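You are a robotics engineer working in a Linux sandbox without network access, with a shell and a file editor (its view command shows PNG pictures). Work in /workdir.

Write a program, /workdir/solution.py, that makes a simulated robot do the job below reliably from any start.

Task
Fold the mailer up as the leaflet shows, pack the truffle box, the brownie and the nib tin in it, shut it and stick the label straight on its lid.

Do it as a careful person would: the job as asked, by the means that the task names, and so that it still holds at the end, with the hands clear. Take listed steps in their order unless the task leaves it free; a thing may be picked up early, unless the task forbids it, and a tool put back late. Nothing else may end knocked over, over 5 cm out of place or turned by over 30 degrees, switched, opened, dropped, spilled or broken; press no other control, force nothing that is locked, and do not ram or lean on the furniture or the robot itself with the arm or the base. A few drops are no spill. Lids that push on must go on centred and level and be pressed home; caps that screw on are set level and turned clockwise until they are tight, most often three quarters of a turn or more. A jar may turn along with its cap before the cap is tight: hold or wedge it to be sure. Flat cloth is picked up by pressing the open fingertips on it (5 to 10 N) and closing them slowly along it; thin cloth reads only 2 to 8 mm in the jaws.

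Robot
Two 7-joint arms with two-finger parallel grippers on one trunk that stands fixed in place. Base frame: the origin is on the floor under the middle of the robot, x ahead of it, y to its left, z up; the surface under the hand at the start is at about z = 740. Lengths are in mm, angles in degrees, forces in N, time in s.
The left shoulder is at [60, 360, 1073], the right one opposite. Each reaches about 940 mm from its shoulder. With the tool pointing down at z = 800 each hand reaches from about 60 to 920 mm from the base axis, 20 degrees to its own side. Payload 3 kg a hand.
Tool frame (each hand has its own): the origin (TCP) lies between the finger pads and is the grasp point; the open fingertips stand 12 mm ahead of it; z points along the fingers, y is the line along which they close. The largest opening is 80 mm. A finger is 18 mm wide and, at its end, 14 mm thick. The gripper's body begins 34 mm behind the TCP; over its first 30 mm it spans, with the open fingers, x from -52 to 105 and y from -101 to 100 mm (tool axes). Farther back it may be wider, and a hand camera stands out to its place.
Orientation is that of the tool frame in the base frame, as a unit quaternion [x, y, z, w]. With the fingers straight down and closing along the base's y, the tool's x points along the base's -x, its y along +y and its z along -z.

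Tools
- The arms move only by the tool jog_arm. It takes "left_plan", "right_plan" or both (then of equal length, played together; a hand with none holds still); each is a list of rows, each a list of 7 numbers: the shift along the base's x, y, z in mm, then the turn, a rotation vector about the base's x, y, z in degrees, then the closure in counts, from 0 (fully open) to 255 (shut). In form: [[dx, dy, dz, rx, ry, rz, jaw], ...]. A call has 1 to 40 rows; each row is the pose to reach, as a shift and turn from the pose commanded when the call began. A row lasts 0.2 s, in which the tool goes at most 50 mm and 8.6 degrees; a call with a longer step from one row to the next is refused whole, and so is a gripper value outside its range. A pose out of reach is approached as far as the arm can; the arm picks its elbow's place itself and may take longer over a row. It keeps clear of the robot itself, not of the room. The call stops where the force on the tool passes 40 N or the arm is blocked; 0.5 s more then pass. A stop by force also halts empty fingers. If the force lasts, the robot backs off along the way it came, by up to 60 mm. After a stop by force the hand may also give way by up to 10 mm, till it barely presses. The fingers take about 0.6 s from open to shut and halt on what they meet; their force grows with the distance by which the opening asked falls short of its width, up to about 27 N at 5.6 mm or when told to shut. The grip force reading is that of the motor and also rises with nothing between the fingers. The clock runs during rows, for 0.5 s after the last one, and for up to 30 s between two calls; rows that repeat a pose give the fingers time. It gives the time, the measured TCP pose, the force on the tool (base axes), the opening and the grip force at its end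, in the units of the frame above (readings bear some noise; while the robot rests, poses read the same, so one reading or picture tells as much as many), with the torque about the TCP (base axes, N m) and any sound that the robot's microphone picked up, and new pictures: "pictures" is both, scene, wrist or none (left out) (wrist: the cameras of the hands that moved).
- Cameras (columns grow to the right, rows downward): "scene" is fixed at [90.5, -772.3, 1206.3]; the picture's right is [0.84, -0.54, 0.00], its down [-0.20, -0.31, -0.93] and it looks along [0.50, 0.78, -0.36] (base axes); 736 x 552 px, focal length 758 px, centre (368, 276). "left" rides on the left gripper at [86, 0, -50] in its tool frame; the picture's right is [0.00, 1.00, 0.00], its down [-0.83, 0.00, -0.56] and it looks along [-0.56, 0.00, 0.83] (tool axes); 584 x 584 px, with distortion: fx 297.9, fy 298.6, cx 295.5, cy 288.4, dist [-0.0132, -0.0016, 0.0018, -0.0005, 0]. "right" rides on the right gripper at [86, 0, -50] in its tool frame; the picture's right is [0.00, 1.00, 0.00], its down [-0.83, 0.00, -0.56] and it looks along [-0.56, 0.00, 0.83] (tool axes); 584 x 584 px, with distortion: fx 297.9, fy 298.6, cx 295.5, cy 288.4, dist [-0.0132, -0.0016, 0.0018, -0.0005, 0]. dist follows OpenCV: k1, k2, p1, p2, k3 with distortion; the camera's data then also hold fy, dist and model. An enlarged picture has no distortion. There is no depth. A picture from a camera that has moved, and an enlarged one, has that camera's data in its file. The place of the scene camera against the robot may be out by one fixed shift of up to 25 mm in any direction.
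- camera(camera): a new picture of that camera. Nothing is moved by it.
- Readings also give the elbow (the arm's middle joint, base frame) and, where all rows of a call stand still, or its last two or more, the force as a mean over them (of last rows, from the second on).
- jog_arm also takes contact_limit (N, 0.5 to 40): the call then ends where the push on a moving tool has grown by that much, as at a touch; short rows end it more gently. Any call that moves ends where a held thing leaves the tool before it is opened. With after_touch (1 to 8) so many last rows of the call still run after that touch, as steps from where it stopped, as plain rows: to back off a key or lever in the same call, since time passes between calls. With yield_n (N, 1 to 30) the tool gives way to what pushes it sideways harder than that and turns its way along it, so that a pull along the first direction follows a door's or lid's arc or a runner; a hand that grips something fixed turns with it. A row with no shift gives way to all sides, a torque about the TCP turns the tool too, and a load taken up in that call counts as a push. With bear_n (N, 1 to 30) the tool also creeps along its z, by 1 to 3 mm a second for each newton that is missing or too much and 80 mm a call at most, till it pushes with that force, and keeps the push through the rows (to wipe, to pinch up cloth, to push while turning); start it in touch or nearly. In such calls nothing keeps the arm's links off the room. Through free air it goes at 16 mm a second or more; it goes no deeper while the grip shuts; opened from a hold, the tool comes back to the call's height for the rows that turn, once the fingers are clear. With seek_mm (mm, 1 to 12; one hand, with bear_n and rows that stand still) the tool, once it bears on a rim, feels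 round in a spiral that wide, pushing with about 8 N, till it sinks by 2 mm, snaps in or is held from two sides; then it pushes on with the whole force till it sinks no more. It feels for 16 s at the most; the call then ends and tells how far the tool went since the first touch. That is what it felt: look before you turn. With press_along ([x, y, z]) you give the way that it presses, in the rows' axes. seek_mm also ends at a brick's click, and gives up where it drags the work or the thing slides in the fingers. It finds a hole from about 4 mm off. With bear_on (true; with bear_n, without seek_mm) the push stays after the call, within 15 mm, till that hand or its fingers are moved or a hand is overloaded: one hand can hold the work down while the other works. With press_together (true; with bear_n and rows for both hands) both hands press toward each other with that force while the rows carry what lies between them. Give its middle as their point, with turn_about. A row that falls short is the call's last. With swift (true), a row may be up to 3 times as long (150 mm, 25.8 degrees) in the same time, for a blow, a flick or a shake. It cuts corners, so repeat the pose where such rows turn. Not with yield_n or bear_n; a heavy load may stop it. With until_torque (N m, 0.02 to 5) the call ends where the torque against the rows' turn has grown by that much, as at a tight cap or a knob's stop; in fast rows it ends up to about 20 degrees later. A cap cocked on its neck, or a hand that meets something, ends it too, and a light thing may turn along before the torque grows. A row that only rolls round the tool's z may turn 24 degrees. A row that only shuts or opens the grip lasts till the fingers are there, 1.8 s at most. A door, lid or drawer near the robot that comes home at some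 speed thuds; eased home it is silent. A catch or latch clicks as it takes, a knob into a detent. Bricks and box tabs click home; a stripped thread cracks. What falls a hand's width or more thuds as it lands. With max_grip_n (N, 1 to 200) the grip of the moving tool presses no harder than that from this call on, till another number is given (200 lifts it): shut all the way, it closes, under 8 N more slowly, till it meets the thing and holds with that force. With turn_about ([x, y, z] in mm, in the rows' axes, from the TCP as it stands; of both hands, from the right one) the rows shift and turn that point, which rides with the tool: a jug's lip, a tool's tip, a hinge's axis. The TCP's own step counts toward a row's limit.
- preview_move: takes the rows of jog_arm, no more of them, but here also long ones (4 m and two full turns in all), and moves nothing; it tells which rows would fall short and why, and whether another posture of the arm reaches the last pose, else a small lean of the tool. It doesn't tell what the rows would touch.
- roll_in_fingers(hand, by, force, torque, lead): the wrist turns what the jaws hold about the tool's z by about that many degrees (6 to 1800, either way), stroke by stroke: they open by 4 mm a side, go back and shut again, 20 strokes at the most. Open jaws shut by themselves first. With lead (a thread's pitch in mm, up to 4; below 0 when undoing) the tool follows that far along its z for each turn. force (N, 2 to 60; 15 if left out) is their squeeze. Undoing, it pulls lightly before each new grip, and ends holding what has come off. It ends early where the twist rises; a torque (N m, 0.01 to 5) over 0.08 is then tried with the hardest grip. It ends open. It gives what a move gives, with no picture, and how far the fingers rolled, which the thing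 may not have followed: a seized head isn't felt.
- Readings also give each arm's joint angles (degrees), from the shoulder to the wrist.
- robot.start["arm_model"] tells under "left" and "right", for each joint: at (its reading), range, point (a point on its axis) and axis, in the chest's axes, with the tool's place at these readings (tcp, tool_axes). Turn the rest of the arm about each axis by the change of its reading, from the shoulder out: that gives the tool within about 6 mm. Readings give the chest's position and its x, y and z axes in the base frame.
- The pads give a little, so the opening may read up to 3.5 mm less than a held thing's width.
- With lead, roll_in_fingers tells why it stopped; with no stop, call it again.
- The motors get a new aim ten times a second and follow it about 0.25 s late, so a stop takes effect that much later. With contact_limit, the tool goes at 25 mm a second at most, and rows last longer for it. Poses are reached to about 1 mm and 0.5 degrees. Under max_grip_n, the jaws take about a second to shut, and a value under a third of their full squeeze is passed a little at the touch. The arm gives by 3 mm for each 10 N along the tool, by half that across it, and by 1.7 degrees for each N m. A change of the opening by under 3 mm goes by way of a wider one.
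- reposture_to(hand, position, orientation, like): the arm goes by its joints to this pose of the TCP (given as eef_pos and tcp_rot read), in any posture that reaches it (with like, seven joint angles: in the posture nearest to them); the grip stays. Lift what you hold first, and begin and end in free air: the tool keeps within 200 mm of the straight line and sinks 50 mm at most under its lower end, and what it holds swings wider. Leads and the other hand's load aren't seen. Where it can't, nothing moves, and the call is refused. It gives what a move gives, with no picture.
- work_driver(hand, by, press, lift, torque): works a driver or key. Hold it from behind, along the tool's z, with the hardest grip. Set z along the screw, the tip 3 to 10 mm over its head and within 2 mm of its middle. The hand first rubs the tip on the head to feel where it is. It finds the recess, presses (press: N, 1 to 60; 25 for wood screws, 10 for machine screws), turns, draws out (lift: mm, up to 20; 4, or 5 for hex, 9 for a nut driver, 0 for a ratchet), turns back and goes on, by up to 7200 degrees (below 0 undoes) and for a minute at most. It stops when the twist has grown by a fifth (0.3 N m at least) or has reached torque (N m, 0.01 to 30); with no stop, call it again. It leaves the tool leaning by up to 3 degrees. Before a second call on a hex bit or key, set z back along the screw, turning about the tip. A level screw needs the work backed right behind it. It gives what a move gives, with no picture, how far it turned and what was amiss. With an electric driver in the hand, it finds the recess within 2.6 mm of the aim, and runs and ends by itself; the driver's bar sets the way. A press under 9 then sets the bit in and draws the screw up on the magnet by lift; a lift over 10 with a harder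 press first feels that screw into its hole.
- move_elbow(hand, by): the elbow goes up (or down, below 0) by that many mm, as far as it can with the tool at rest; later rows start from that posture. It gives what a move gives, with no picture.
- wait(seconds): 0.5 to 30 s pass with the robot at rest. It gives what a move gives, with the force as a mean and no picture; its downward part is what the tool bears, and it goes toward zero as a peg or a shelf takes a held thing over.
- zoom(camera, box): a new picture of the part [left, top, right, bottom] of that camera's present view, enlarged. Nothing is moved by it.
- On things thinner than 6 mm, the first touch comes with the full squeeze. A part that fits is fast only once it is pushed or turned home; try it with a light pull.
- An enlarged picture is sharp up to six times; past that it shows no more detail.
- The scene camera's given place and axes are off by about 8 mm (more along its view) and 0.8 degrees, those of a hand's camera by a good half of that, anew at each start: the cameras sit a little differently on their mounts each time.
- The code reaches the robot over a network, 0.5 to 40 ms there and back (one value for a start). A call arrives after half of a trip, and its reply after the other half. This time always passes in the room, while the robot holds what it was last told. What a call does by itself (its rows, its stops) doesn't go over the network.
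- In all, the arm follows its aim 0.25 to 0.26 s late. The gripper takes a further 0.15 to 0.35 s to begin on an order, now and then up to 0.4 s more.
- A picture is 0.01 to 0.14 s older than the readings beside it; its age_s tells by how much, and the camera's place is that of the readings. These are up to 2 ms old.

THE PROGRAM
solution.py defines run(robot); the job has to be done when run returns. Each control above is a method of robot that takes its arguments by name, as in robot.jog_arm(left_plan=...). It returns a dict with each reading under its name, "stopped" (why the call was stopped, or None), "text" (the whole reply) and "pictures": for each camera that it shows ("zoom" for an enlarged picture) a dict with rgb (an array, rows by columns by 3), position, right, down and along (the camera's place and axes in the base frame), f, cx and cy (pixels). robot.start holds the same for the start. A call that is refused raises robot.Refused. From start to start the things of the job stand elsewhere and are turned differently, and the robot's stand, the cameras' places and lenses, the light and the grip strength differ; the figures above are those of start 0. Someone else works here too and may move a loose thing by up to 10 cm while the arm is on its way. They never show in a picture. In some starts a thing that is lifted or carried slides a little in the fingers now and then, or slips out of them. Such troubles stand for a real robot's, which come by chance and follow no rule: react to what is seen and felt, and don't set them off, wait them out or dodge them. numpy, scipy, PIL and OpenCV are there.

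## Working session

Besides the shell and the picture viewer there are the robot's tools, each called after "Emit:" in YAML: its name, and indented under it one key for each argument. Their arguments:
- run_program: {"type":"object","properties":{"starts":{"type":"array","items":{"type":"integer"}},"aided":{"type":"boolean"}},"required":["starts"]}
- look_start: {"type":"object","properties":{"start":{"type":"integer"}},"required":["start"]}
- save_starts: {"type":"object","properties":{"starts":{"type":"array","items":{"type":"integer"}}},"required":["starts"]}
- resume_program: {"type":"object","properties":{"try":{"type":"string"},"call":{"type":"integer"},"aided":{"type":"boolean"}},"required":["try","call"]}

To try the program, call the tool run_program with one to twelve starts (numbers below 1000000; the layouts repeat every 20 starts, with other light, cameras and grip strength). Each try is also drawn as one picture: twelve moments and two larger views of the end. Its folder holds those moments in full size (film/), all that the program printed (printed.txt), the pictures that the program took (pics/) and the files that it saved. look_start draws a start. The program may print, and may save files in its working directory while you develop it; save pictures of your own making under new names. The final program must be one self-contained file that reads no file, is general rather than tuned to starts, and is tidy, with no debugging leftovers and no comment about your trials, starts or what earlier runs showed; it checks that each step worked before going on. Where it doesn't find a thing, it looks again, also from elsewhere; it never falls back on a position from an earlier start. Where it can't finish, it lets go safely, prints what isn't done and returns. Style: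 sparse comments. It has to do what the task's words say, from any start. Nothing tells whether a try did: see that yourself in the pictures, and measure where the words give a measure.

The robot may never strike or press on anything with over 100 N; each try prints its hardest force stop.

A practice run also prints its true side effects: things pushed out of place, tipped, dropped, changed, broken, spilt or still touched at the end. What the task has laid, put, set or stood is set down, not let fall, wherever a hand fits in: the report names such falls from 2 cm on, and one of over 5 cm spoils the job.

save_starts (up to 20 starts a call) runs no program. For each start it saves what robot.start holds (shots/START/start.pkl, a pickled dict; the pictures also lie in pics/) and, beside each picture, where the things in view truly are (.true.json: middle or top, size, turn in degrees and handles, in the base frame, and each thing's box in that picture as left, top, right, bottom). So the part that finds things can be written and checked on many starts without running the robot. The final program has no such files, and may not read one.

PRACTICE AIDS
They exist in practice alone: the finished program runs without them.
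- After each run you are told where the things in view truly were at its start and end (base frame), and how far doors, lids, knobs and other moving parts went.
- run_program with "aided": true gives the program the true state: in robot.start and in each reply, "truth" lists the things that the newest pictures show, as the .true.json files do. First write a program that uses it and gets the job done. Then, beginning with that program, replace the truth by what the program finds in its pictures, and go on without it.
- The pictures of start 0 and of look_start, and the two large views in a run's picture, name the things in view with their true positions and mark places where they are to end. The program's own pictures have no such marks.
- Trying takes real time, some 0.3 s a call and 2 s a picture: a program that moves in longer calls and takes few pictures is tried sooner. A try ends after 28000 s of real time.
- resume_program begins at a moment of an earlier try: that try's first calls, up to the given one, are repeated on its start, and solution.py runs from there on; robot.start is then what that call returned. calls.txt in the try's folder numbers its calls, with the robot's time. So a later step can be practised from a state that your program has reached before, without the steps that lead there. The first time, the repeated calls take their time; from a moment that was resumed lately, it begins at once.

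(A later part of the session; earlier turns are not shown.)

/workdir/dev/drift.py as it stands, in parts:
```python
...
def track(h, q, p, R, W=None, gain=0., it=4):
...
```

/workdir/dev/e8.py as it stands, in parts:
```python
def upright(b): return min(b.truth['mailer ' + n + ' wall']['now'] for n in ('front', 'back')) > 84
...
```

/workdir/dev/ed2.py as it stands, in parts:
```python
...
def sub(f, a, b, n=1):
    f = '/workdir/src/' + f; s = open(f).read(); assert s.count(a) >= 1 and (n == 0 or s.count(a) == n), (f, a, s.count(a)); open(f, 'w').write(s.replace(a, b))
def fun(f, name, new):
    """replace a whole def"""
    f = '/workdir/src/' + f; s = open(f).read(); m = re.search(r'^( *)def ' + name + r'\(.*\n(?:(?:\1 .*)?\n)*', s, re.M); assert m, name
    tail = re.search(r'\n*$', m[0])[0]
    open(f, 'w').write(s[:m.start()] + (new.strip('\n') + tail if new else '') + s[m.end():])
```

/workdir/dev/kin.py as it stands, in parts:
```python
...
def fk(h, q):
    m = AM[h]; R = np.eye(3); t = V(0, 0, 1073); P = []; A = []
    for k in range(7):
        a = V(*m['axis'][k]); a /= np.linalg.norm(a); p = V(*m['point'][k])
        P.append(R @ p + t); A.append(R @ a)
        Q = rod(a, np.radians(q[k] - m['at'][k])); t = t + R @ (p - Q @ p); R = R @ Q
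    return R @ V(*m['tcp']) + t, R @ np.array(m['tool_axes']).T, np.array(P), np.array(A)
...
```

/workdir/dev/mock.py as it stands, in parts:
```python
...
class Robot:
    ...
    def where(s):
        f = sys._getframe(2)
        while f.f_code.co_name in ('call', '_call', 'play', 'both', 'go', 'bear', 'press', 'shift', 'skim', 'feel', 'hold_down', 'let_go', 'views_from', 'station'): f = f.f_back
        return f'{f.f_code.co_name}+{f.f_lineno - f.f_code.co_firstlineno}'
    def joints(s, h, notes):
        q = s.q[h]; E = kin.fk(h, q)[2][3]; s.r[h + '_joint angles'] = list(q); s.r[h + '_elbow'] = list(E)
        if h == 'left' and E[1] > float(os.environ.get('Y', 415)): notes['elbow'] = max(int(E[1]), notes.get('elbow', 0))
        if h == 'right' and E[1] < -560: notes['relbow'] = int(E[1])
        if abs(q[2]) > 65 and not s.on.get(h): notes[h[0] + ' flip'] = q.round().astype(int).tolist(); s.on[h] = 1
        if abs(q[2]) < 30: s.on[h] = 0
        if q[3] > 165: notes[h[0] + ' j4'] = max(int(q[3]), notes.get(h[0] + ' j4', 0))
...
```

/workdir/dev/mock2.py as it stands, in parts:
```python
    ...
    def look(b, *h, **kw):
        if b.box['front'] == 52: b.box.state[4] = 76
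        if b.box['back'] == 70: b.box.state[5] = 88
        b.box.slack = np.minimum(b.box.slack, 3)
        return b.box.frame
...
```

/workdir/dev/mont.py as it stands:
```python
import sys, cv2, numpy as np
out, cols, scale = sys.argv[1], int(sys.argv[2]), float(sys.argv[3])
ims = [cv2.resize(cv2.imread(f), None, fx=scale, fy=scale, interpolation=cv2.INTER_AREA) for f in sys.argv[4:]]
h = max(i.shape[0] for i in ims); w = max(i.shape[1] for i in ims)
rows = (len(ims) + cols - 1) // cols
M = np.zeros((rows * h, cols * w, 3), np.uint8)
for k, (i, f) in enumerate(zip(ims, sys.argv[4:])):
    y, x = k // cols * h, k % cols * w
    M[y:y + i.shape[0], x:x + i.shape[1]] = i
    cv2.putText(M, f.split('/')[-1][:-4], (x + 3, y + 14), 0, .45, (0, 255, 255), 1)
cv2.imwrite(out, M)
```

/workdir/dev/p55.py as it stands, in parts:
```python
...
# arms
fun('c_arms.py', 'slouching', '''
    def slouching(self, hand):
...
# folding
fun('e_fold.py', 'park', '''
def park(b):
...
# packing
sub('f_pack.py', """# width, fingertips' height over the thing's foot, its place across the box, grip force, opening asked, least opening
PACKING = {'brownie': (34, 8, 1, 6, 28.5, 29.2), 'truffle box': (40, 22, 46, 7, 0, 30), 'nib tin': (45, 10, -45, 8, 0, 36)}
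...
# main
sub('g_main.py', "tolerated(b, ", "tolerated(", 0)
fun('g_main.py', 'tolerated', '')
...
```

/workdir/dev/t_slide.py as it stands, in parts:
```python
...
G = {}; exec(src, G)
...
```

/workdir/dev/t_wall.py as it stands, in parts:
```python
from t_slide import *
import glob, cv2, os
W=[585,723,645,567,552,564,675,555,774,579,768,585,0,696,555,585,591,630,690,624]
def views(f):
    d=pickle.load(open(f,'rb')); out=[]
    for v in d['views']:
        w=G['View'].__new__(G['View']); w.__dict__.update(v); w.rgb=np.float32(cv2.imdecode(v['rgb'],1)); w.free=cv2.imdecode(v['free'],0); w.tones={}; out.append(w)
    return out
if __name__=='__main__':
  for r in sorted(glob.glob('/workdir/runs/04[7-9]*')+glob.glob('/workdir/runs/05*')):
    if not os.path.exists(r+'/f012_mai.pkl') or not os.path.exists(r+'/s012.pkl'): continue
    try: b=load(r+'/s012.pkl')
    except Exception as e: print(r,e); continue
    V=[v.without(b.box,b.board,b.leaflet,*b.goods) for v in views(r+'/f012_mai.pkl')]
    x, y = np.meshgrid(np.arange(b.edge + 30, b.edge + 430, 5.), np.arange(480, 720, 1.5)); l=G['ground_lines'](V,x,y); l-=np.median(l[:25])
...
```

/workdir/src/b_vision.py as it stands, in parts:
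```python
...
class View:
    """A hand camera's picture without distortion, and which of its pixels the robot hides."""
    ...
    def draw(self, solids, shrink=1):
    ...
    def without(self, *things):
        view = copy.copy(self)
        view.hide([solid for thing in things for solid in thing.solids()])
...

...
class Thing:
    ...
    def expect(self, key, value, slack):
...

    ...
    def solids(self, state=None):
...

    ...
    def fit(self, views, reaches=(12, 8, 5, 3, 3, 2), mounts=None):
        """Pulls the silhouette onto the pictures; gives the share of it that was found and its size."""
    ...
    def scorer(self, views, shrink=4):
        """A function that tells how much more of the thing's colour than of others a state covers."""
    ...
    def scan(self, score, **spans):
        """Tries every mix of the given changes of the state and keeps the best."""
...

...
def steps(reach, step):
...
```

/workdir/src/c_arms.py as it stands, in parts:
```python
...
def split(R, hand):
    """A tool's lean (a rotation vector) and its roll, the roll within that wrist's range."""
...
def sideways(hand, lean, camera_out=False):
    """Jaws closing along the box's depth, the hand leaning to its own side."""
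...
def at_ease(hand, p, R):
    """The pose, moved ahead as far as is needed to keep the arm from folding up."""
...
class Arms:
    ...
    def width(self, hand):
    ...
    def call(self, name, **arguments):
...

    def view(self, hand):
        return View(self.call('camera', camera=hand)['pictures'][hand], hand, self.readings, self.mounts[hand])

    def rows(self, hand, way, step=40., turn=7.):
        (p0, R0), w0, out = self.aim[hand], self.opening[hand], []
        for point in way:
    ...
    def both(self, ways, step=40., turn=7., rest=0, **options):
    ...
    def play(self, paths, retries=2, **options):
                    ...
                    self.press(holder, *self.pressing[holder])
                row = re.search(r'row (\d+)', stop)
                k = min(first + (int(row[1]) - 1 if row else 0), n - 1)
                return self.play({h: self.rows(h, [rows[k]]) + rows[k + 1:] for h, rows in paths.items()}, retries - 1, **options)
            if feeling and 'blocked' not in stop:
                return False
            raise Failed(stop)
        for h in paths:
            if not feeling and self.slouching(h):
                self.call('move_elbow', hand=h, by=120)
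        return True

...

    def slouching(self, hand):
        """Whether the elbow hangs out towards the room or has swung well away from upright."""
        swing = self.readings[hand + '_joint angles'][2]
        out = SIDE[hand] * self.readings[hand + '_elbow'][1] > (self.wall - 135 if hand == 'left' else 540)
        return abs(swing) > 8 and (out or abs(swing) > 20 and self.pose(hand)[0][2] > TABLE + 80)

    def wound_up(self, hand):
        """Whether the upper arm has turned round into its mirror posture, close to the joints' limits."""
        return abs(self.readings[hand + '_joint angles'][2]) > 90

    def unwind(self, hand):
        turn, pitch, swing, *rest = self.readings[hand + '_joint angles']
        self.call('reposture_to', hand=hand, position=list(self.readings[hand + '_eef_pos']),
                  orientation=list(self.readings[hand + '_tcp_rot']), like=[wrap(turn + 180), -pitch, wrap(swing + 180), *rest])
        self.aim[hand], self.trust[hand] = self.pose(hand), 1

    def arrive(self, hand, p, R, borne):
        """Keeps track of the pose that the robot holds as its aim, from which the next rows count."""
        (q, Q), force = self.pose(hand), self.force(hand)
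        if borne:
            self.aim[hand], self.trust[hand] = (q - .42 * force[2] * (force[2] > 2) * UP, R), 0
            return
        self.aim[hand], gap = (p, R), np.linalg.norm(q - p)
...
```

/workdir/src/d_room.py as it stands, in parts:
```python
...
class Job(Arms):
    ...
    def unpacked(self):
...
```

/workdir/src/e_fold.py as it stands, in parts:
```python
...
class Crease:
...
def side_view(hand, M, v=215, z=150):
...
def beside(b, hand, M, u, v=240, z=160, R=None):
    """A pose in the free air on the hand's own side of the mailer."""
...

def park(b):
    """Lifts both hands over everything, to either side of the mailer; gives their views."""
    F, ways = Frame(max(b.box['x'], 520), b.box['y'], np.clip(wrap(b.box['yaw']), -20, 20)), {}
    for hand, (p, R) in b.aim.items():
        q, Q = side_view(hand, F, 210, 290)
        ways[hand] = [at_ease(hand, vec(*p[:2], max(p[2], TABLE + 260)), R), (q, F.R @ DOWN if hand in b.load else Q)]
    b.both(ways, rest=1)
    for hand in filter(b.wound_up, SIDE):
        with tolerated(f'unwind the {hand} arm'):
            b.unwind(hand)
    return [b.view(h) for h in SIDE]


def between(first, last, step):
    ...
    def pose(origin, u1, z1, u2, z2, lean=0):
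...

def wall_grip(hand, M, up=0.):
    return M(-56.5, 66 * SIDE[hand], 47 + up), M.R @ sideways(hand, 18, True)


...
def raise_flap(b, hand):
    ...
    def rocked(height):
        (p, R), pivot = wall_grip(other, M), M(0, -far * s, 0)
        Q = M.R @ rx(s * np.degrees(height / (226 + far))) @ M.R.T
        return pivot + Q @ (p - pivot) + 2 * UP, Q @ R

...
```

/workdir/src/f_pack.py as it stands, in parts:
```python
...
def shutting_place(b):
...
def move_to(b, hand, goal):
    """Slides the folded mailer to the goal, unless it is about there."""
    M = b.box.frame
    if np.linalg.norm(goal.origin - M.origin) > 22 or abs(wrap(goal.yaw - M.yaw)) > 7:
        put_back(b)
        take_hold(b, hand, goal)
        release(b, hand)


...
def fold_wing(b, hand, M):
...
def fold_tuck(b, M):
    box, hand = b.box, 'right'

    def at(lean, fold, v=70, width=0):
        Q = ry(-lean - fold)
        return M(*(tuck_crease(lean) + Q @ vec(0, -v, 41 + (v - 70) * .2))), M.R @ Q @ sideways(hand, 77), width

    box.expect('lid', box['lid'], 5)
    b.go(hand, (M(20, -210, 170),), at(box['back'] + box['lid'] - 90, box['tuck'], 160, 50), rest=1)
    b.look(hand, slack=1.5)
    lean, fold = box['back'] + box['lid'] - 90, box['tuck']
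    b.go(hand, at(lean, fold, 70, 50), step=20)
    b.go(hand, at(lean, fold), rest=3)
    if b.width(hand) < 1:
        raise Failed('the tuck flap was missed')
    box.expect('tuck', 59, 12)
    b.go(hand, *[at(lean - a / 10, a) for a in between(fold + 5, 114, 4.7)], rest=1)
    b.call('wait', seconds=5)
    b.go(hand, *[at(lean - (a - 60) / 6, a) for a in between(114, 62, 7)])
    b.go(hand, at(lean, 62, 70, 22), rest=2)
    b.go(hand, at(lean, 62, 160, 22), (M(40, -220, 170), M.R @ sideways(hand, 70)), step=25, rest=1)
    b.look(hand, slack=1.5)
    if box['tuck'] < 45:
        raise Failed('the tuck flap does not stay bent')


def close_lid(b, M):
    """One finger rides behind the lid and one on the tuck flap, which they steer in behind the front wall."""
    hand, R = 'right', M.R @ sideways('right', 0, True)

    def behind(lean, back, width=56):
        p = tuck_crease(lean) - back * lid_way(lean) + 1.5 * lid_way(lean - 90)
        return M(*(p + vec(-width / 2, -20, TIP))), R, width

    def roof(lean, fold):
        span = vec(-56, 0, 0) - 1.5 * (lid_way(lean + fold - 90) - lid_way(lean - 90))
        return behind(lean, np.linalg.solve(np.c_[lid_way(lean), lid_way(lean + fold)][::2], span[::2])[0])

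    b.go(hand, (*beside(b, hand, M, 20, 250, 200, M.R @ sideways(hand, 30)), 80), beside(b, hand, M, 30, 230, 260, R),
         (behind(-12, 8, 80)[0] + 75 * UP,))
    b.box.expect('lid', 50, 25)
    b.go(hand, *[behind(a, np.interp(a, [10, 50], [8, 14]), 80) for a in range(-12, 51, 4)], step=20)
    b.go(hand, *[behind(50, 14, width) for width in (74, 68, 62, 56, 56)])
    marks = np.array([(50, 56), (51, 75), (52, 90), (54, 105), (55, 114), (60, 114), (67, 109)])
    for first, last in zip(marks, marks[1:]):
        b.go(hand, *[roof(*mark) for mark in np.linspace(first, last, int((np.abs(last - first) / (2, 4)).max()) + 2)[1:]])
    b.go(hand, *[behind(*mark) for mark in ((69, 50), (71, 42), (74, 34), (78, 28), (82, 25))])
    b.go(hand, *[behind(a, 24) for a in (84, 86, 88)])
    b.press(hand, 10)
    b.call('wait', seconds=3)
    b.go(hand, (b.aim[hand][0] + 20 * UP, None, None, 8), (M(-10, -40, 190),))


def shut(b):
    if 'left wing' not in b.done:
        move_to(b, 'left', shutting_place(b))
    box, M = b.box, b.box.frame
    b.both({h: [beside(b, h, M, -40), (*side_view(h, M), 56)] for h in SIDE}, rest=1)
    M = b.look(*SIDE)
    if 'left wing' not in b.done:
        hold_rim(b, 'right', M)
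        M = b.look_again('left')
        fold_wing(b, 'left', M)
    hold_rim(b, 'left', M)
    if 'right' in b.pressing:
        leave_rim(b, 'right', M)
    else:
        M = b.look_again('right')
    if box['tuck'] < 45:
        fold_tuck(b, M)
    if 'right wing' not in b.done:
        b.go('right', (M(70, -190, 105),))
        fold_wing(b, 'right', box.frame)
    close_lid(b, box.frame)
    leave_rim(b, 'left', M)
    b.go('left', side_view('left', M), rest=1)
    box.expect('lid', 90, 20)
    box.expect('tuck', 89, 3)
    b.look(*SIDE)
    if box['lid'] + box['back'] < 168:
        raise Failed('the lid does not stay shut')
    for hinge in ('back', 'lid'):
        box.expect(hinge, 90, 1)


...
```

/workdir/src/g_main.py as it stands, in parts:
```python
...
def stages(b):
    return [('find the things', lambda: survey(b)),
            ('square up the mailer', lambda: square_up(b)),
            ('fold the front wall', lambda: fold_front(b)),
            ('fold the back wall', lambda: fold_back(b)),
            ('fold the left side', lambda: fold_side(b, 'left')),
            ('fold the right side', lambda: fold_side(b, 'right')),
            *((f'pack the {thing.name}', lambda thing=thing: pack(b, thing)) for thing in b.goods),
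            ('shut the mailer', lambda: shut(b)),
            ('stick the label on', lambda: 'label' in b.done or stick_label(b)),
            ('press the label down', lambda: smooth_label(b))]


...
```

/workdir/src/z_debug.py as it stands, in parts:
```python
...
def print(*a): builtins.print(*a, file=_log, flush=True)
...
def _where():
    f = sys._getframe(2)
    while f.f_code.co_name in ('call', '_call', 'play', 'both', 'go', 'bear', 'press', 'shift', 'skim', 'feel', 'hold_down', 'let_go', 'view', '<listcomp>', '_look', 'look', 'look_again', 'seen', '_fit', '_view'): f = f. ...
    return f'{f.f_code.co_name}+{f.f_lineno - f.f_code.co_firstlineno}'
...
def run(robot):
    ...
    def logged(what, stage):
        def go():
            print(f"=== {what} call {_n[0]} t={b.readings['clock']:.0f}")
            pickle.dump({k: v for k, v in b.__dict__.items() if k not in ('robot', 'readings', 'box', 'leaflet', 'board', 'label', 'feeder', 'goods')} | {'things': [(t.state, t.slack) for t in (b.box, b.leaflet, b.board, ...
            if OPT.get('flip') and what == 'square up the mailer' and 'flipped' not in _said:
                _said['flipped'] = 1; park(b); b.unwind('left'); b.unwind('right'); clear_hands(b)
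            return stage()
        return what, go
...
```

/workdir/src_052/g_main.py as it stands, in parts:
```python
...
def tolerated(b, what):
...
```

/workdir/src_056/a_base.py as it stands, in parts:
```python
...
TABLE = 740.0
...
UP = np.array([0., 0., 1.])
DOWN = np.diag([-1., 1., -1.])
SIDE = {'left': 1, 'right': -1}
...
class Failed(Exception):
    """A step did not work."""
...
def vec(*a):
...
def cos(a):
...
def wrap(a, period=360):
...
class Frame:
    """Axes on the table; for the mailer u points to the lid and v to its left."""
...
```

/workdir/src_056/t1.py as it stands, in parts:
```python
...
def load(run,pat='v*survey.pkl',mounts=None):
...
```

View /tmp/m.jpg

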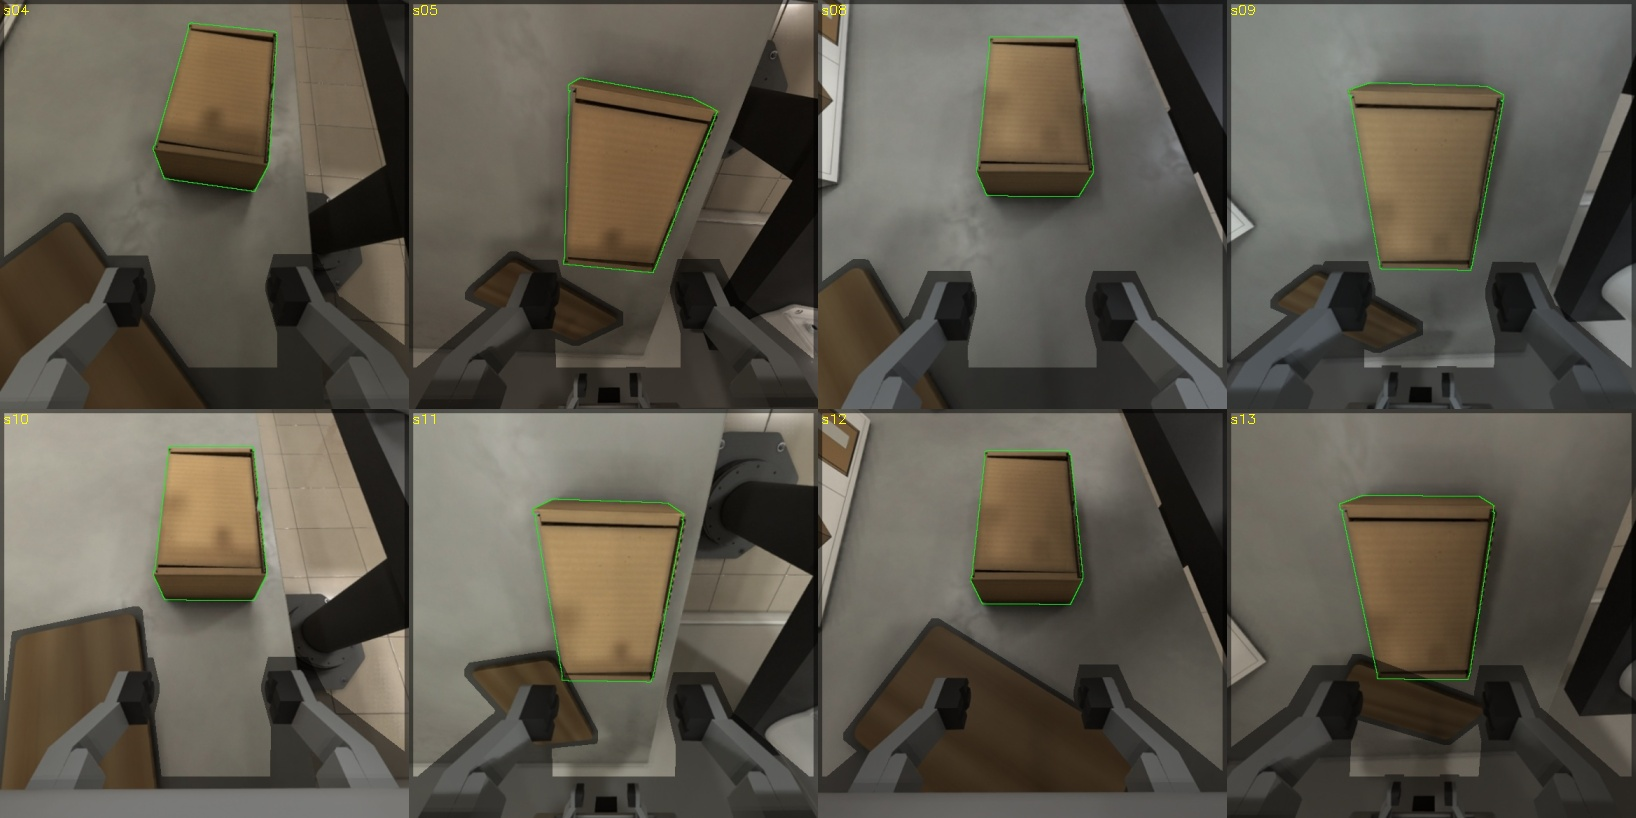

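```bash
cd /workdir/dev; grep -h 'fit mailer fold_tuck+2[01]' ../runs/05[0-7]*/log.txt | cut -c1-120; cat > t_tuck.py <<'E'
from t_wall import *
import re
ims=[]
for r in sorted(glob.glob('/workdir/runs/05[2-7]*')):
    L=open(r+'/log.txt').read().split('\n')
    i=next((i for i,l in enumerate(L) if re.match(r' ?fit mailer fold_tuck\+2[01]',l)),None)
    if i is None: continue
    n=int(re.match(r'\[(\d+)\]',next(l for l in L[i::-1] if l.startswith('[')))[1])
    f=min((g for g in glob.glob(r+'/f*_mai.pkl') if int(g[-11:-8])>n),key=lambda g:int(g[-11:-8]))
    d=pickle.load(open(f,'rb')); V=views(f); box=G['make_mailer']()
    out=[]
    for a in (80,70,60,50,40,30,20,0):
        box.state=d['after'].copy(); box.slack=d['before'][1].copy(); box.expect('tuck',a,0)
        sc=box.scorer(V)(box.state); s=box.fit(V); out.append(f'{a}: {s[0]:.2f} {sc:.0f}')
        if a==60:
            for v in V:
                im=np.uint8(v.rgb[...,::-1]).copy(); im[v.free==0]//=2; k=v.draw(box.solids()); im[cv2.dilate(k,np.ones((3,3)))>k]=0,255,0; ims.append(im)
    print(f[14:],d['before'][0][4:8],*out,sep=' | ')
for k,i in enumerate(ims): cv2.imwrite(f'/tmp/s{k:02d}.jpg',i)
E
rm /tmp/s??.jpg; python3 t_tuck.py; python3 mont.py /tmp/m.jpg 3 .7 $(ls /tmp/s??.jpg | tail -3)
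```

```text
 fit mailer fold_tuck+21 0.91/175 [465. 9. -0.] err[0.9 0.4 -0.2] Tuc=51/60
 fit mailer fold_tuck+21 0.97/164 [457. 49. 1.] err[-1.1 0.9 0.1] Tuc=64/59
 fit mailer fold_tuck+21 0.98/159 [388. 29. 0.] err[0.5 -0.9 0.4] Tuc=62/59
 fit mailer fold_tuck+21 0.98/164 [392. 8. 1.] err[1.5 0.6 0.6] Tuc=63/59
 fit mailer fold_tuck+21 0.92/162 [464. 11. 5.] err[1.3 0.3 0.1] Tuc=61/59
 fit mailer fold_tuck+21 0.98/165 [424. 54. -10.] err[0.2 0.2 -0.3] Tuc=63/60
 fit mailer fold_tuck+21 0.97/164 [437. 110. -5.] err[0. -0.1 -0.2] Tuc=68/59
 fit mailer fold_tuck+21 0.96/162 [481. 14. 0.] err[0.3 0.6 0.2] Tuc=62/59
 fit mailer fold_tuck+21 0.81/154 [448. 168. -5.] err[0.2 0.3 -0.2] Tuc=27/60
052_start153/f371_mai.pkl | [90. 88. -1. 55.] | 80: 0.97 985 | 70: 0.97 985 | 60: 0.98 983 | 50: 0.96 975 | 40: 0.95 966 | 30: 0.93 951 | 20: 0.74 934 | 0: 0.80 793
052_start156/f307_mai.pkl | [90. 88.  0. 59.] | 80: 0.96 928 | 70: 0.97 929 | 60: 0.98 925 | 50: 0.95 920 | 40: 0.95 909 | 30: 0.93 894 | 20: 0.84 858 | 0: 0.83 666
056_start184/f323_mai.pkl | [89. 88. -0. 47.] | 80: 0.96 1471 | 70: 0.96 1475 | 60: 0.98 1475 | 50: 0.96 1469 | 40: 0.94 1463 | 30: 0.93 1448 | 20: 0.84 1419 | 0: 0.84 1296
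056_start189/f345_mai.pkl | [90. 88.  1. 59.] | 80: 0.98 1187 | 70: 0.98 1187 | 60: 0.98 1186 | 50: 0.97 1183 | 40: 0.96 1178 | 30: 0.96 1169 | 20: 0.84 1139 | 0: 0.82 952
057_start201/f430_mai.pkl | [90. 88.  0. 67.] | 80: 0.98 629 | 70: 0.98 629 | 60: 0.98 627 | 50: 0.96 624 | 40: 0.96 618 | 30: 0.95 606 | 20: 0.86 570 | 0: 0.85 408
057_start207/f453_mai.pkl | [89. 89. -1. 51.] | 80: 0.96 1222 | 70: 0.96 1223 | 60: 0.97 1221 | 50: 0.94 1216 | 40: 0.93 1206 | 30: 0.92 1189 | 20: 0.81 1160 | 0: 0.81 982
057_start210/f415_mai.pkl | [89. 87.  4. 27.] | 80: 0.97 1171 | 70: 0.97 1170 | 60: 0.97 1169 | 50: 0.97 1169 | 40: 0.96 1165 | 30: 0.96 1161 | 20: 0.94 1152 | 0: 0.84 1052
```

View /tmp/m.jpg

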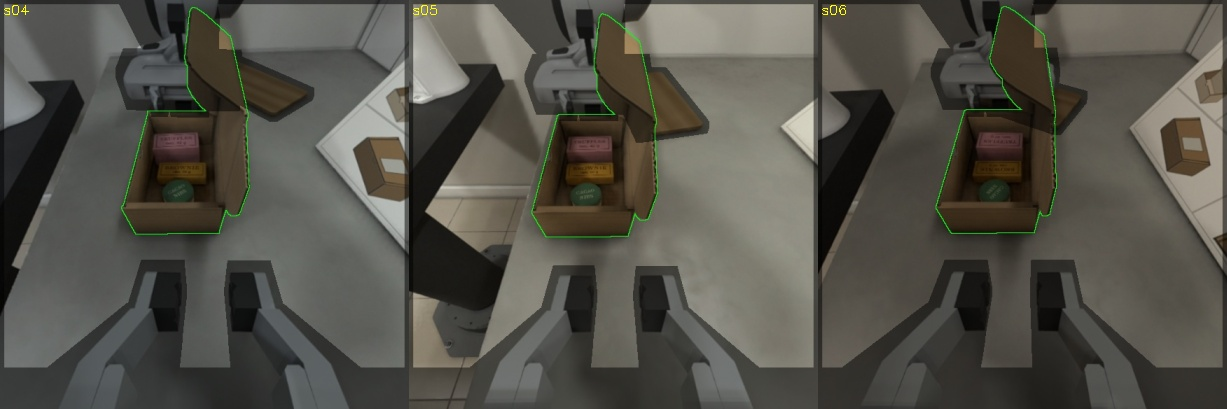

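```bash
cd /workdir; cat runs/058_start19/printed.txt | head -30; cat dev/all.sh; grep -n 'def reposture_to' -A14 dev/mock*.py | head -50; grep -n 'def move_elbow' -A18 dev/mock*.py | head -40; ./L 057_start214 'take_hold' 'xxxx' 150 | grep -E 'STOP|TROUBLE' | head
```

```text
[ 19.  -3. -19. 152.  70.  60.  37.] [ 53.  -5. -53. 152.  68.  57.  38.] [450.1, -230.8, 929.8] 1.8 6.2 None
[ 53.  -5. -53. 152.  68.  57.  38.] [  8.  -3.  -8. 152.  70.  60.  37.] [450.6, -230.9, 929.9] 2.3 8.5 None
[  8.  -3.  -8. 152.  70.  60.  37.] [ 56.  -5. -56. 152.  68.  57.  38.] [450.7, -230.7, 930.2] 2.1 10.6 None
[ 56.  -5. -56. 152.  68.  57.  38.] [ 11.  -3. -11. 151.  70.  60.  37.] [451.2, -230.6, 930.4] 2.3 12.9 None
[ 11.  -3. -11. 151.  70.  60.  37.] [ 57.  -5. -56. 152.  68.  57.  38.] [450.7, -230.1, 930.5] 2.0 14.9 None
[ 57.  -5. -56. 152.  68.  57.  38.] [  3.  -3.  -3. 151.  70.  60.  37.] [450.8, -230.7, 930.7] 2.3 17.2 None
[  3.  -3.  -3. 151.  70.  60.  37.] [ 56.  -5. -56. 152.  68.  57.  38.] [451.0, -230.6, 930.7] 2.3 19.5 None
[ 56.  -5. -56. 152.  68.  57.  38.] [  7.  -3.  -7. 151.  70.  60.  37.] [450.9, -230.2, 930.3] 2.3 21.8 None
clock: 21.8
left_eef_pos: [581.7, 305.3, 1027.5]
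left_tcp_rot: [0.0, 1.0, 0.0, 0.0]
left_contact_force: [-0.2, 1.1, -0.4]
left_wrist_torque: [0.04, 0.0, 0.02]
left_grip_width: 79.8
left_grip_force: 0.0
left_joint angles: [3.6, -1.2, 2.4, 126.7, 0.1, 54.5, 6.0]
left_elbow: [135.1, 352.6, 1390.6]
right_eef_pos: [450.9, -230.2, 930.3]
right_tcp_rot: [0.629, 0.626, 0.326, -0.324]
right_contact_force: [-0.1, 0.1, 0.4]
right_wrist_torque: [0.02, 0.02, 0.0]
right_grip_width: 80.2
right_grip_force: 0.0
right_joint angles: [7.4, -2.7, -7.2, 151.4, 70.0, 59.9, 36.8]
right_elbow: [129.4, -363.3, 1393.3]
chest position: [0.1, 0.1, 1073.1]
chest axes: [[1.0, 0.0, 0.0], [0.0, 1.0, 0.0], [0.0, 0.0, 1.0]]
#!/bin/bash
cd /workdir; ./mk; cd dev; o=${1:-0}
(N=a P=1 python3 mock2.py $(seq $o $((o+9))) > /tmp/a.txt 2>&1 &  N=b P=1 python3 mock2.py $(seq $((o+10)) $((o+19))) > /tmp/b.txt 2>&1; wait)
cat /tmp/a.txt /tmp/b.txt | grep -E "layout|elbow|flip|j4': 1(69|7)|reach.:|Trouble|Error|lifts" | cut -c1-130 | awk '/layout/{n=0; printf "\n%s", $0; next} /lifts/{printf " | %s", $0; next} n++<4{printf "\n    %s", $0}'
dev/mock.py:45:    def reposture_to(s, hand, position, orientation, like=None):
dev/mock.py-46-        s.r = dict(s.r); s.r[hand + '_eef_pos'] = position; s.r[hand + '_tcp_rot'] = orientation; s.q[hand] = like or s.q[hand]; return s.out(3)
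dev/mock.py-47-    def where(s):
dev/mock.py-48-        f = sys._getframe(2)
dev/mock.py-49-        while f.f_code.co_name in ('call', '_call', 'play', 'both', 'go', 'bear', 'press', 'shift', 'skim', 'feel', 'hold_down', 'let_go', 'views_from', 'station'): f = f.f_back
dev/mock.py-50-        return f'{f.f_code.co_name}+{f.f_lineno - f.f_code.co_firstlineno}'
dev/mock.py-51-    def joints(s, h, notes):
dev/mock.py-52-        q = s.q[h]; E = kin.fk(h, q)[2][3]; s.r[h + '_joint angles'] = list(q); s.r[h + '_elbow'] = list(E)
dev/mock.py-53-        if h == 'left' and E[1] > float(os.environ.get('Y', 415)): notes['elbow'] = max(int(E[1]), notes.get('elbow', 0))
dev/mock.py-54-        if h == 'right' and E[1] < -560: notes['relbow'] = int(E[1])
dev/mock.py-55-        if abs(q[2]) > 65 and not s.on.get(h): notes[h[0] + ' flip'] = q.round().astype(int).tolist(); s.on[h] = 1
dev/mock.py-56-        if abs(q[2]) < 30: s.on[h] = 0
dev/mock.py-57-        if q[3] > 165: notes[h[0] + ' j4'] = max(int(q[3]), notes.get(h[0] + ' j4', 0))
dev/mock.py-58-    def move_elbow(s, hand, by):
dev/mock.py-59-        s.elbows = getattr(s, 'elbows', 0) + 1; s.r = dict(s.r); h = hand; p, R = s.pose(h); q = np.array(s.q[h], float); z0 = kin.fk(h, q)[2][3][2]; q0 = q; lo, hi = np.array(kin.AM[h]['range']).T
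dev/mock.py:58:    def move_elbow(s, hand, by):
dev/mock.py-59-        s.elbows = getattr(s, 'elbows', 0) + 1; s.r = dict(s.r); h = hand; p, R = s.pose(h); q = np.array(s.q[h], float); z0 = kin.fk(h, q)[2][3][2]; q0 = q; lo, hi = np.array(kin.AM[h]['range']).T
dev/mock.py-60-        for _ in range(150):
dev/mock.py-61-            t, Q, P, A = kin.fk(h, q); n = np.linalg.svd(np.vstack([np.cross(A, t - P).T / 1000, A.T]))[2][-1]
dev/mock.py-62-            z = [kin.fk(h, q + 2 * k * n)[2][3][2] for k in (1, -1)]; k = 1 if z[0] > z[1] else -1
dev/mock.py-63-            q2, e = track(h, q + 2 * k * n, p, R.as_matrix())
dev/mock.py-64-            if e > 1 or kin.fk(h, q2)[2][3][2] < P[3][2] + .01 or P[3][2] > z0 + by: break
dev/mock.py-65-            q = q2
dev/mock.py-66-        s.q[h] = q; notes = {}; s.joints(h, notes)
dev/mock.py-67-        if os.environ.get('V') or notes: print(s.n + 1, s.where(), 'move_elbow', h, q0.round(), q.round(), notes)
dev/mock.py-68-        return s.out(2)
dev/mock.py-69-    def camera(s, **k): return s.out()
dev/mock.py-70-    def zoom(s, **k): return s.out()
dev/mock.py-71-    def wait(s, seconds): return s.out(seconds)
dev/mock.py-72-if __name__ == '__main__':
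dev/mock.py-73-    for k in sys.argv[1:] or ['19']:
dev/mock.py-74-        src = open('/workdir/solution.py').read(); os.makedirs('/tmp/mock', exist_ok=True); os.chdir('/tmp/mock')
dev/mock.py-75-        G = {}; exec(compile(src, 'solution.py', 'exec'), G); r = Robot(int(k))
dev/mock.py-76-        if 'carry' in G:
340] take_hold+10 l w=52.3 !!STOP row 4 (left hand): F40 [420. 68. 794.] [41. 20. 2. 142. 64. 15. -115.]
TROUBLE shut the mailer: row 4 (left hand): F40 stop); the commanded pose is now the measured one
358] take_hold+10 l w=49.5 maile[471 -2 741 -5 0] !!STOP row 4 (left hand): F40 [420. 69. 793.] [39. 20. 2. 142. 64. 15. -115.]
TROUBLE shut the mailer: row 4 (left hand): F40 stop); the commanded pose is now the measured one
376] take_hold+10 lF=[0 1 3] w=49.8 !!STOP row 4 (left hand): F40 [421. 69. 793.] [40. 20. 2. 142. 64. 15. -115.]
TROUBLE shut the mailer: row 4 (left hand): F40 stop); the commanded pose is now the measured one
394] take_hold+10 lF=[-1 1 4] w=49.2 !!STOP row 4 (left hand): F40 [422. 69. 793.] [39. 20. 3. 142. 63. 15. -115.]
TROUBLE shut the mailer: row 4 (left hand): F40 stop); the commanded pose is now the measured one
410] take_hold+10 lF=[-2 1 4] w=49.4 maile[474 -2 741 -5 0] brown[471 3 752 -6 0] !!STOP row 4 (left hand): F40 [423. 69. 793.] [39. 20. 3. 142. 63. 1
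TROUBLE shut the mailer: row 4 (left hand): F40 stop); the commanded pose is now the measured one
```

```bash
cd /workdir; cat dev/mock2.py; grep -h -B3 -A3 'STOP' runs/05[5-7]*/log.txt | grep -B3 -A3 'lift_front.*STOP' | cut -c1-150 | head -50
```

```text
"""dry run of src with perfect sight: python3 mock2.py layout..."""
import sys, os, pickle, glob, json, numpy as np
from mock import Robot
LEAF = {0:(701,-154,4),1:(729,-40,9),2:(753,-129,-10),3:(793,-73,2),4:(821,-46,4),5:(814,91,-19),6:(819,150,-13),7:(899,-41,6),9:(766,-35,-17)}
for k in map(int, sys.argv[1:]):
    src = open('/workdir/solution.py').read(); D = '/tmp/mock' + os.environ.get('N', ''); os.makedirs(D, exist_ok=True); os.chdir(D)
    G = {}; exec(compile(src, 'solution.py', 'exec'), G); r = Robot(k); T = r.T; r.start['truth'] = []; r.r['truth'] = []; r.r['left_grip_force'] = 5; r.r['left_elbow'] = [60, 360, 1400]; r.r['right_elbow'] = [60, -360, 1400]
    st = lambda n: (*T[n]['centre'][:2], G['wrap'](T[n]['yaw'] + 90))
    def survey(b):
        b.box.state[:3] = st('mailer'); C = b.box.frame(50, 0, 0); V = G['vec']
        b.station(470, 170, 52); b.station(min(C[0] + 130, 600), 340, 29); b.views_from(lambda h, s: (C + V(-20, 190 * s, 230), G['rz'](-70 * s) @ G['ry'](10) @ G['DOWN'])); b.views_from(lambda h, s: (C + V(0, 190 * s, 200), G['rz'](-10 * s) @ G['sideways'](h, 55)))
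        b.edge = round((np.vstack(b.box.solids())[:, 0].min() - 50) / 50) * 50 + 32
        b.wall = [550,650,550,550,550,550,600,550,600,600,650,550,600,600,600,600,550,650,650,600][k % 20]; os.environ['Y'] = str(b.wall - 125)
        for g in b.goods: g.state[:3] = st(g.name) if g.name in T else st('brownie')
        b.board.state[:3] = *np.mean([g.state[:2] for g in b.goods], 0), b.goods[0]['yaw'] + 90
        b.label.state[:3] = st('label'); b.feeder.state[:3] = *b.label.frame(43, 0, 0)[:2], b.label['yaw']
        b.leaflet.state[:3] = LEAF.get(k, (b.edge + 480, 0, 0))
    def look(b, *h, **kw):
        if b.box['front'] == 52: b.box.state[4] = 76
        if b.box['back'] == 70: b.box.state[5] = 88
        b.box.slack = np.minimum(b.box.slack, 3)
        return b.box.frame
    G['survey'] = survey; G['Job'].look = look; G['Job'].view = lambda b, h: None; G['Thing'].fit = lambda *a: (1, 100); G['Thing'].scan = lambda *a, **k: 0; G['Thing'].scorer = lambda *a: 0
    G['Job'].width = lambda b, h: max(b.readings[h + "_grip_width"], 38 if b.opening[h] < 29 and sys._getframe(1).f_code.co_name in ('take', 'check_loads') else 5)
    s0 = G['seat_tabs']
    def seat(b, *a):
        b0 = b.bear
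        def bear(*x, **y): b.clicks += 1; return b0(*x, **y)
        b.bear = bear; s0(b, *a); del b.bear
    G['seat_tabs'] = seat
    print('--- layout', k); G['run'](r); print(''.join(l for l in open('log.txt') if 'place' in l and os.environ.get('P') or 'Trouble' in l or 'one' in l), r.n, 'calls', round(r.r['clock']), 's', getattr(r, 'elbows', 0), 'lifts')
[36] lift_front+15 (l[3 2 21]) rF=[-6 0 2]
[37] lift_front+21 (l[3 1 22]) rF=[-7 -2 1] Fro=6
[38] lift_front+21 (l[5 0 22]) rF=[-7 0 -2] Fro=16
[39] lift_front+21 (l[1 1 1]) r Fro=4 maile[413 -50 741 7 0] !!STOP stopped in row 3 (left hand): the force on the tool passed its limit at 40 N (the 
[40] fold_front+20 (l[-1 0 1]) r
[41] fold_front+21 l
[42] fold_front+6 l r
--
[53] lift_front+15 (l[2 3 24]) rF=[-7 -2 3]
[54] lift_front+21 (l[3 4 24]) rF=[-8 0 1] Fro=6
[55] lift_front+21 (l[3 3 23]) rF=[-6 -4 -2] Fro=15
[56] lift_front+21 (l[0 1 6]) r Bac=3 maile[479 -22 745 10 3] !!STOP stopped in row 3 (left hand): the force on the tool passed its limit at 40 N (the
[57] fold_front+20 (l[0 0 2]) r Fro=8 Bac=0 maile[479 -22 741 10 0]
[58] fold_front+21 l
[59] fold_front+6 l r
--
[35] lift_front+15 (l[3 1 20]) rF=[-6 1 1]
[36] lift_front+21 (l[4 0 20]) rF=[-8 0 0] Fro=5
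[37] lift_front+21 (l[5 2 21]) rF=[-6 0 -4] Fro=16
[38] lift_front+21 (l[0 1 2]) r Fro=4 maile[400 -44 741 7 0] !!STOP stopped in row 3 (left hand): the force on the tool passed its limit at 40 N (the 
[39] fold_front+20 (l[0 0 0]) r
[40] fold_front+21 l
[41] fold_front+6 l r
--
[53] lift_front+15 (l[3 4 23]) rF=[-7 0 0]
[54] lift_front+21 (l[4 3 21]) rF=[-8 0 1] Fro=9
[55] lift_front+21 (l[6 2 21]) rF=[-8 -4 -2] Fro=20
[56] lift_front+21 (l[0 1 1]) r Fro=7 maile[406 -44 742 7 0] !!STOP stopped in row 2 (left hand): the force on the tool passed its limit at 40 N (the 
[57] fold_front+20 (l[1 0 -1]) r
[58] fold_front+21 l
[59] fold_front+6 l r
--
[67] lift_front+14 (l[2 4 23]) r
[68] lift_front+14 (l[2 5 24]) r
[69] lift_front+14 (l[3 4 23]) r
[70] lift_front+15 (l[0 -1 3]) r !!STOP stopped in row 5 (right hand): the force on the tool passed its limit at 40 N (the readings are from after the
[71] fold_front+20 (l[0 0 0]) r
[72] fold_front+21 l
[73] fold_front+6 l r
```

```bash
cd /workdir; cp -r src src_057; cd dev; cat > e1.py <<'E'
from ed2 import *
# arms
fun('c_arms.py', 'view', '''
    def view(self, hand):
        self.unwind(hand)
        return View(self.call('camera', camera=hand)['pictures'][hand], hand, self.readings, self.mounts[hand])
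''')
fun('c_arms.py', 'slouching', '''
    def slouching(self, hand):
        """Whether the elbow could be higher and hangs out towards the room or has swung well away from upright."""
        _, pitch, swing = self.readings[hand + '_joint angles'][:3]
        out = SIDE[hand] * self.readings[hand + '_elbow'][1] > (self.wall - 135 if hand == 'left' else 540)
        gain = 325 * (cos(pitch * cos(swing)) - cos(pitch))
        return gain > 3.5 and (out or abs(swing) > 20 and self.pose(hand)[0][2] > TABLE + 80)
''')
fun('c_arms.py', 'unwind', '''
    def unwind(self, hand):
        """An upright upper arm lets its first and third joints drift apart; in free air they are turned back."""
        turn, pitch, swing, *rest = self.readings[hand + '_joint angles']
        p, sway = self.pose(hand)[0], 9 * abs(pitch) * (1 - cos(swing / 2))
        if abs(swing) < 35 or hand in self.load or sway > np.interp(p[2] - TABLE, [60, 90, 270, 285], [0, 16, 22, 130]):
            return
        with tolerated(f'unwind the {hand} arm'):
            self.call('reposture_to', hand=hand, position=list(p), orientation=list(self.readings[hand + '_tcp_rot']),
                      like=[wrap(turn + swing), pitch * cos(swing), 0, *rest])
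            self.aim[hand], self.trust[hand] = self.pose(hand), 1
''')
fun('e_fold.py', 'park', '''
def park(b):
    """Lifts both hands over everything, to either side of the mailer; gives their views."""
    F, apart, ways = Frame(max(b.box['x'], 520), b.box['y'], np.clip(wrap(b.box['yaw']), -20, 20)), 210, {}
    if any(map(b.wound_up, SIDE)):
        F, apart = Frame(490, 0, 0), 170
    for hand, (p, R) in b.aim.items():
        q, Q = side_view(hand, F, apart, 290)
        ways[hand] = [at_ease(hand, vec(*p[:2], max(p[2], TABLE + 260)), R), (q, F.R @ DOWN if hand in b.load else Q)]
    b.both(ways, rest=1)
    return [b.view(h) for h in SIDE]
''')
# grip on the packed mailer
fun('e_fold.py', 'wall_grip', '''
def wall_grip(b, hand, M, up=0.):
    """The pose that pinches the front wall; higher once there are goods behind it."""
    packed = b.unpacked() != b.goods
    return M(-56.5, 66 * SIDE[hand], 47 + 11 * packed + up), M.R @ sideways(hand, 18, True)
''')
s = open('/workdir/src/e_fold.py').read()
s = s.replace('wall_grip(hand,', 'wall_grip(b, hand,').replace('wall_grip(other,', 'wall_grip(b, other,')
open('/workdir/src/e_fold.py', 'w').write(s)
# tuck flap
sub('f_pack.py', '''    b.go(hand, at(lean, 62, 70, 22), rest=2)
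''', '''    if b.width(hand) < 1:
        raise Failed('the tuck flap slipped out of the fingers')
    box.expect('tuck', 60, 4)
    b.done.add('tuck flap')
    b.go(hand, at(lean, 62, 70, 22), rest=2)
''')
sub('f_pack.py', '''    b.look(hand, slack=1.5)
    if box['tuck'] < 45:
        raise Failed('the tuck flap does not stay bent')
''', '''    b.look(hand, slack=1.5)
''')
sub('f_pack.py', "    if box['tuck'] < 45:\n        fold_tuck", "    if 'tuck flap' not in b.done:\n        fold_tuck")
# lid
sub('f_pack.py', '''    b.go(hand, (*beside(b, hand, M, 20, 250, 200, M.R @ sideways(hand, 30)), 80), beside(b, hand, M, 30, 230, 260, R),
         (behind(-12, 8, 80)[0] + 75 * UP,))
    b.box.expect('lid', 50, 25)
    b.go(hand, *[behind(a, np.interp(a, [10, 50], [8, 14]), 80) for a in range(-12, 51, 4)], step=20)
''', '''    first = np.clip(b.box['back'] + b.box['lid'] - 100, -12, 38)
    b.go(hand, (*beside(b, hand, M, 20, 250, 200, M.R @ sideways(hand, 30)), 80), beside(b, hand, M, 30, 230, 260, R),
         (behind(first, 8, 80)[0] + 75 * UP,))
    b.box.expect('lid', 50, 25)
    b.go(hand, *[behind(a, np.interp(a, [10, 50], [8, 14]), 80) for a in between(first, 50, 4)], step=20)
''')
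sub('f_pack.py', '''    if 'left wing' not in b.done:
        move_to(b, 'left', shutting_place(b))
    box, M = b.box, b.box.frame
''', '''    M = b.box.frame
''')
sub('f_pack.py', "fold_wing(b, 'right', box.frame)\n    close_lid(b, box.frame)", "fold_wing(b, 'right', b.box.frame)\n    close_lid(b, b.box.frame)")
sub('f_pack.py', '''    box.expect('lid', 90, 20)
    box.expect('tuck', 89, 3)
    b.look(*SIDE)
    if box['lid'] + box['back'] < 168:
        raise Failed('the lid does not stay shut')
    for hinge in ('back', 'lid'):
        box.expect(hinge, 90, 1)
''', '''    check_shut(b)


def check_shut(b):
    box, views = b.box, [b.view(h).without(b.board) for h in SIDE]
    for hinge in ('back', 'lid', 'tuck'):
        box.expect(hinge, 90, 1)
    box.scan(box.scorer(views), lid=np.arange(0, -91, -6), x=steps(3, 3), y=steps(3, 3))
    if box['lid'] < 80:
        box.expect('lid', box['lid'], 8)
        box.expect('tuck', 70, 10)
        raise Failed('the lid does not stay shut')
    box.expect('lid', 90, 1)
    b.look(views=views)
''')
sub('g_main.py', "            ('shut the mailer'", "            ('make room for shutting', lambda: move_to(b, 'left', shutting_place(b))),\n            ('shut the mailer'")
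s = open('/workdir/dev/mock.py').read()
s = s.replace("s.q[hand] = like or s.q[hand]; return s.out(3)", """q0 = np.array(s.q[hand]); q = np.array(like, float)
        for _ in range(8): q, e = track(hand, q, np.array(position), s.pose(hand)[1].as_matrix())
        dev = max(np.linalg.norm(kin.fk(hand, q0 + (q - q0) * k)[0] - position) for k in (.25, .5, .75))
        s.q[hand] = q; s.joints(hand, {}); print('   elbow reset', hand, s.where(), q0[:3].round(), q[:3].round(), 'z', round(position[2] - 740), 'dev', round(dev), round(9 * abs(q0[1]) * (1 - np.cos(np.radians(q0[2] / 2))))); return s.out(3)""")
s = s.replace("        for _ in range(150):\n            t, Q, P, A", "        for _ in range(150):\n            t, Q, P, A").replace("'views_from', 'station')", "'views_from', 'station', 'view', 'unwind', 'look', 'look_again', '<lambda>', '<listcomp>')")
open('/workdir/dev/mock.py', 'w').write(s)
s = open('/workdir/dev/mock2.py').read()
s = s.replace("G['Job'].view = lambda b, h: None;", "G['Job'].view = lambda b, h: (b.unwind(h), NOV)[1];").replace("    def look(b, *h, **kw):\n", "    def look(b, *h, **kw):\n        for x in h: b.unwind(x)\n").replace("LEAF =", "class NOV: without = staticmethod(lambda *a: NOV)\nLEAF =")
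open('/workdir/dev/mock2.py', 'w').write(s)
E
python3 e1.py; sed -i "s/if OPT.get('flip').*/if False:/" ../src/z_debug.py; time ./all.sh 2>&1 | cut -c1-140
```

```text
--- layout 0
       elbow reset left take_hold+7 [ 52.  -1. -47.] [ 5. -1.  0.] z 150 dev 0 1
       elbow reset left shut+3 [ 47.   9. -51.] [-4.  6. -0.] z 150 dev 7 8 |  290 calls 584 s 5 lifts
--- layout 1
       elbow reset right raise_lid+6 [ 50.  13. -37.] [15. 10. -2.] z 170 dev 7 6
    155 pick_up+3 {'r flip': [68, -17, -67, 158, 49, 34, 29]}
       elbow reset right set_down+5 [ 54.  -2. -60.] [-6. -1. -0.] z 170 dev 2 2 |  288 calls 571 s 3 lifts
--- layout 2
       elbow reset right raise_lid+6 [ 52.  10. -39.] [14.  7. -1.] z 170 dev 5 5
       elbow reset right take_hold+7 [ 13.  11. -35.] [-22.   9.  -0.] z 150 dev 4 5 |  286 calls 564 s 1 lifts
--- layout 3
       elbow reset right fold_back+39 [ 32.   2. -35.] [-3.  2. -0.] z 171 dev 1 1 |  287 calls 567 s 3 lifts
--- layout 4
       elbow reset right set_down+5 [ 37.   0. -45.] [-8.  0. -0.] z 170 dev 0 0 |  292 calls 582 s 3 lifts
--- layout 5
    25 push_front+4 {'r flip': [116, 37, -66, 154, -54, -11, 115], 'hands': 11} |  287 calls 569 s 4 lifts
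--- layout 6
    10 slide+22 move_elbow right [ 17. -19.  29. 164.  49.  34.  28.] [ 43. -17.   1. 165.  37.  29.  36.] {'r j4': 165}
       elbow reset left shut+3 [ 27.  12. -38.] [-9.  9. -1.] z 150 dev 5 6 |  298 calls 595 s 4 lifts
--- layout 7
    26 push_front+5 {'r flip': [115, 38, -66, 155, -48, -15, 104]} |  285 calls 562 s 2 lifts
--- layout 8
       elbow reset left take_hold+7 [ 46.   1. -41.] [ 6.  1. -0.] z 150 dev 0 1
       elbow reset right set_down+5 [ 50.  -1. -57.] [-6. -0. -0.] z 170 dev 1 1 |  290 calls 573 s 5 lifts
--- layout 9
       elbow reset left take_hold+7 [ 56.   1. -46.] [10.  0. -0.] z 150 dev 0 0
       elbow reset right take_hold+7 [ 26.   0. -40.] [-14.   0.  -0.] z 150 dev 0 0 |  290 calls 576 s 5 lifts
--- layout 10
       elbow reset left take_hold+7 [ 33.   0. -42.] [-10.   0.  -0.] z 150 dev 0 0
    156 pick_up+3 {'r flip': [68, -16, -66, 158, 51, 35, 32]}
       elbow reset right set_down+5 [ 59.  -2. -65.] [-6. -1. -0.] z 170 dev 2 2
       elbow reset left shut+3 [ 15.  14. -35.] [-19.  11.  -1.] z 150 dev 4 6 |  288 calls 575 s 2 lifts
--- layout 11 |  278 calls 548 s 3 lifts
--- layout 12
       elbow reset right fold_front+7 [24. 10. 38.] [58.  7.  6.] z 90 dev 4 5
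       elbow reset left take_hold+7 [ 38.   0. -37.] [1. 0. 0.] z 150 dev 0 0
       elbow reset right take_hold+7 [ 25.   7. -38.] [-12.   5.  -0.] z 150 dev 2 3 |  288 calls 567 s 2 lifts
--- layout 13
       elbow reset left take_hold+7 [ 50.   1. -44.] [ 6.  1. -0.] z 150 dev 1 1
       elbow reset right set_down+5 [ 37.   1. -50.] [-12.   0.  -0.] z 170 dev 0 1 |  294 calls 581 s 4 lifts
--- layout 14
       elbow reset right set_down+5 [ 47.  -1. -53.] [-6. -0. -0.] z 170 dev 1 1 |  289 calls 574 s 5 lifts
--- layout 15
       elbow reset right peel_label+5 [ 50.   6. -42.] [ 9.  4. -1.] z 190 dev 4 3 |  288 calls 571 s 4 lifts
--- layout 16
    23 lift_front+21 {'r flip': [125, 44, -67, 159, -48, -20, 112]}
    286 smooth_label+14 {'elbow': 429} |  287 calls 572 s 4 lifts
--- layout 17
       elbow reset right set_down+5 [ 54.  -1. -60.] [-6. -0. -0.] z 170 dev 1 1 |  288 calls 571 s 4 lifts
--- layout 18 |  288 calls 568 s 5 lifts
--- layout 19 |  279 calls 547 s 4 lifts
real	2m40.341s
user	5m4.351s
sys	0m5.831s
```

```bash
cd /workdir; python3 - <<'E'
s=open('src/z_debug.py').read()
i=s.index("            if False:"); j=s.index("            return stage()")
open('src/z_debug.py','w').write(s[:i]+s[j:])
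E
sed -i "s/'look_again', 'seen', '_fit', '_view')/'look_again', 'seen', '_fit', '_view', 'unwind')/" src/z_debug.py; ./mk; python3 -c "import ast;ast.parse(open('solution.py').read())"
```

```text
(no output)
```

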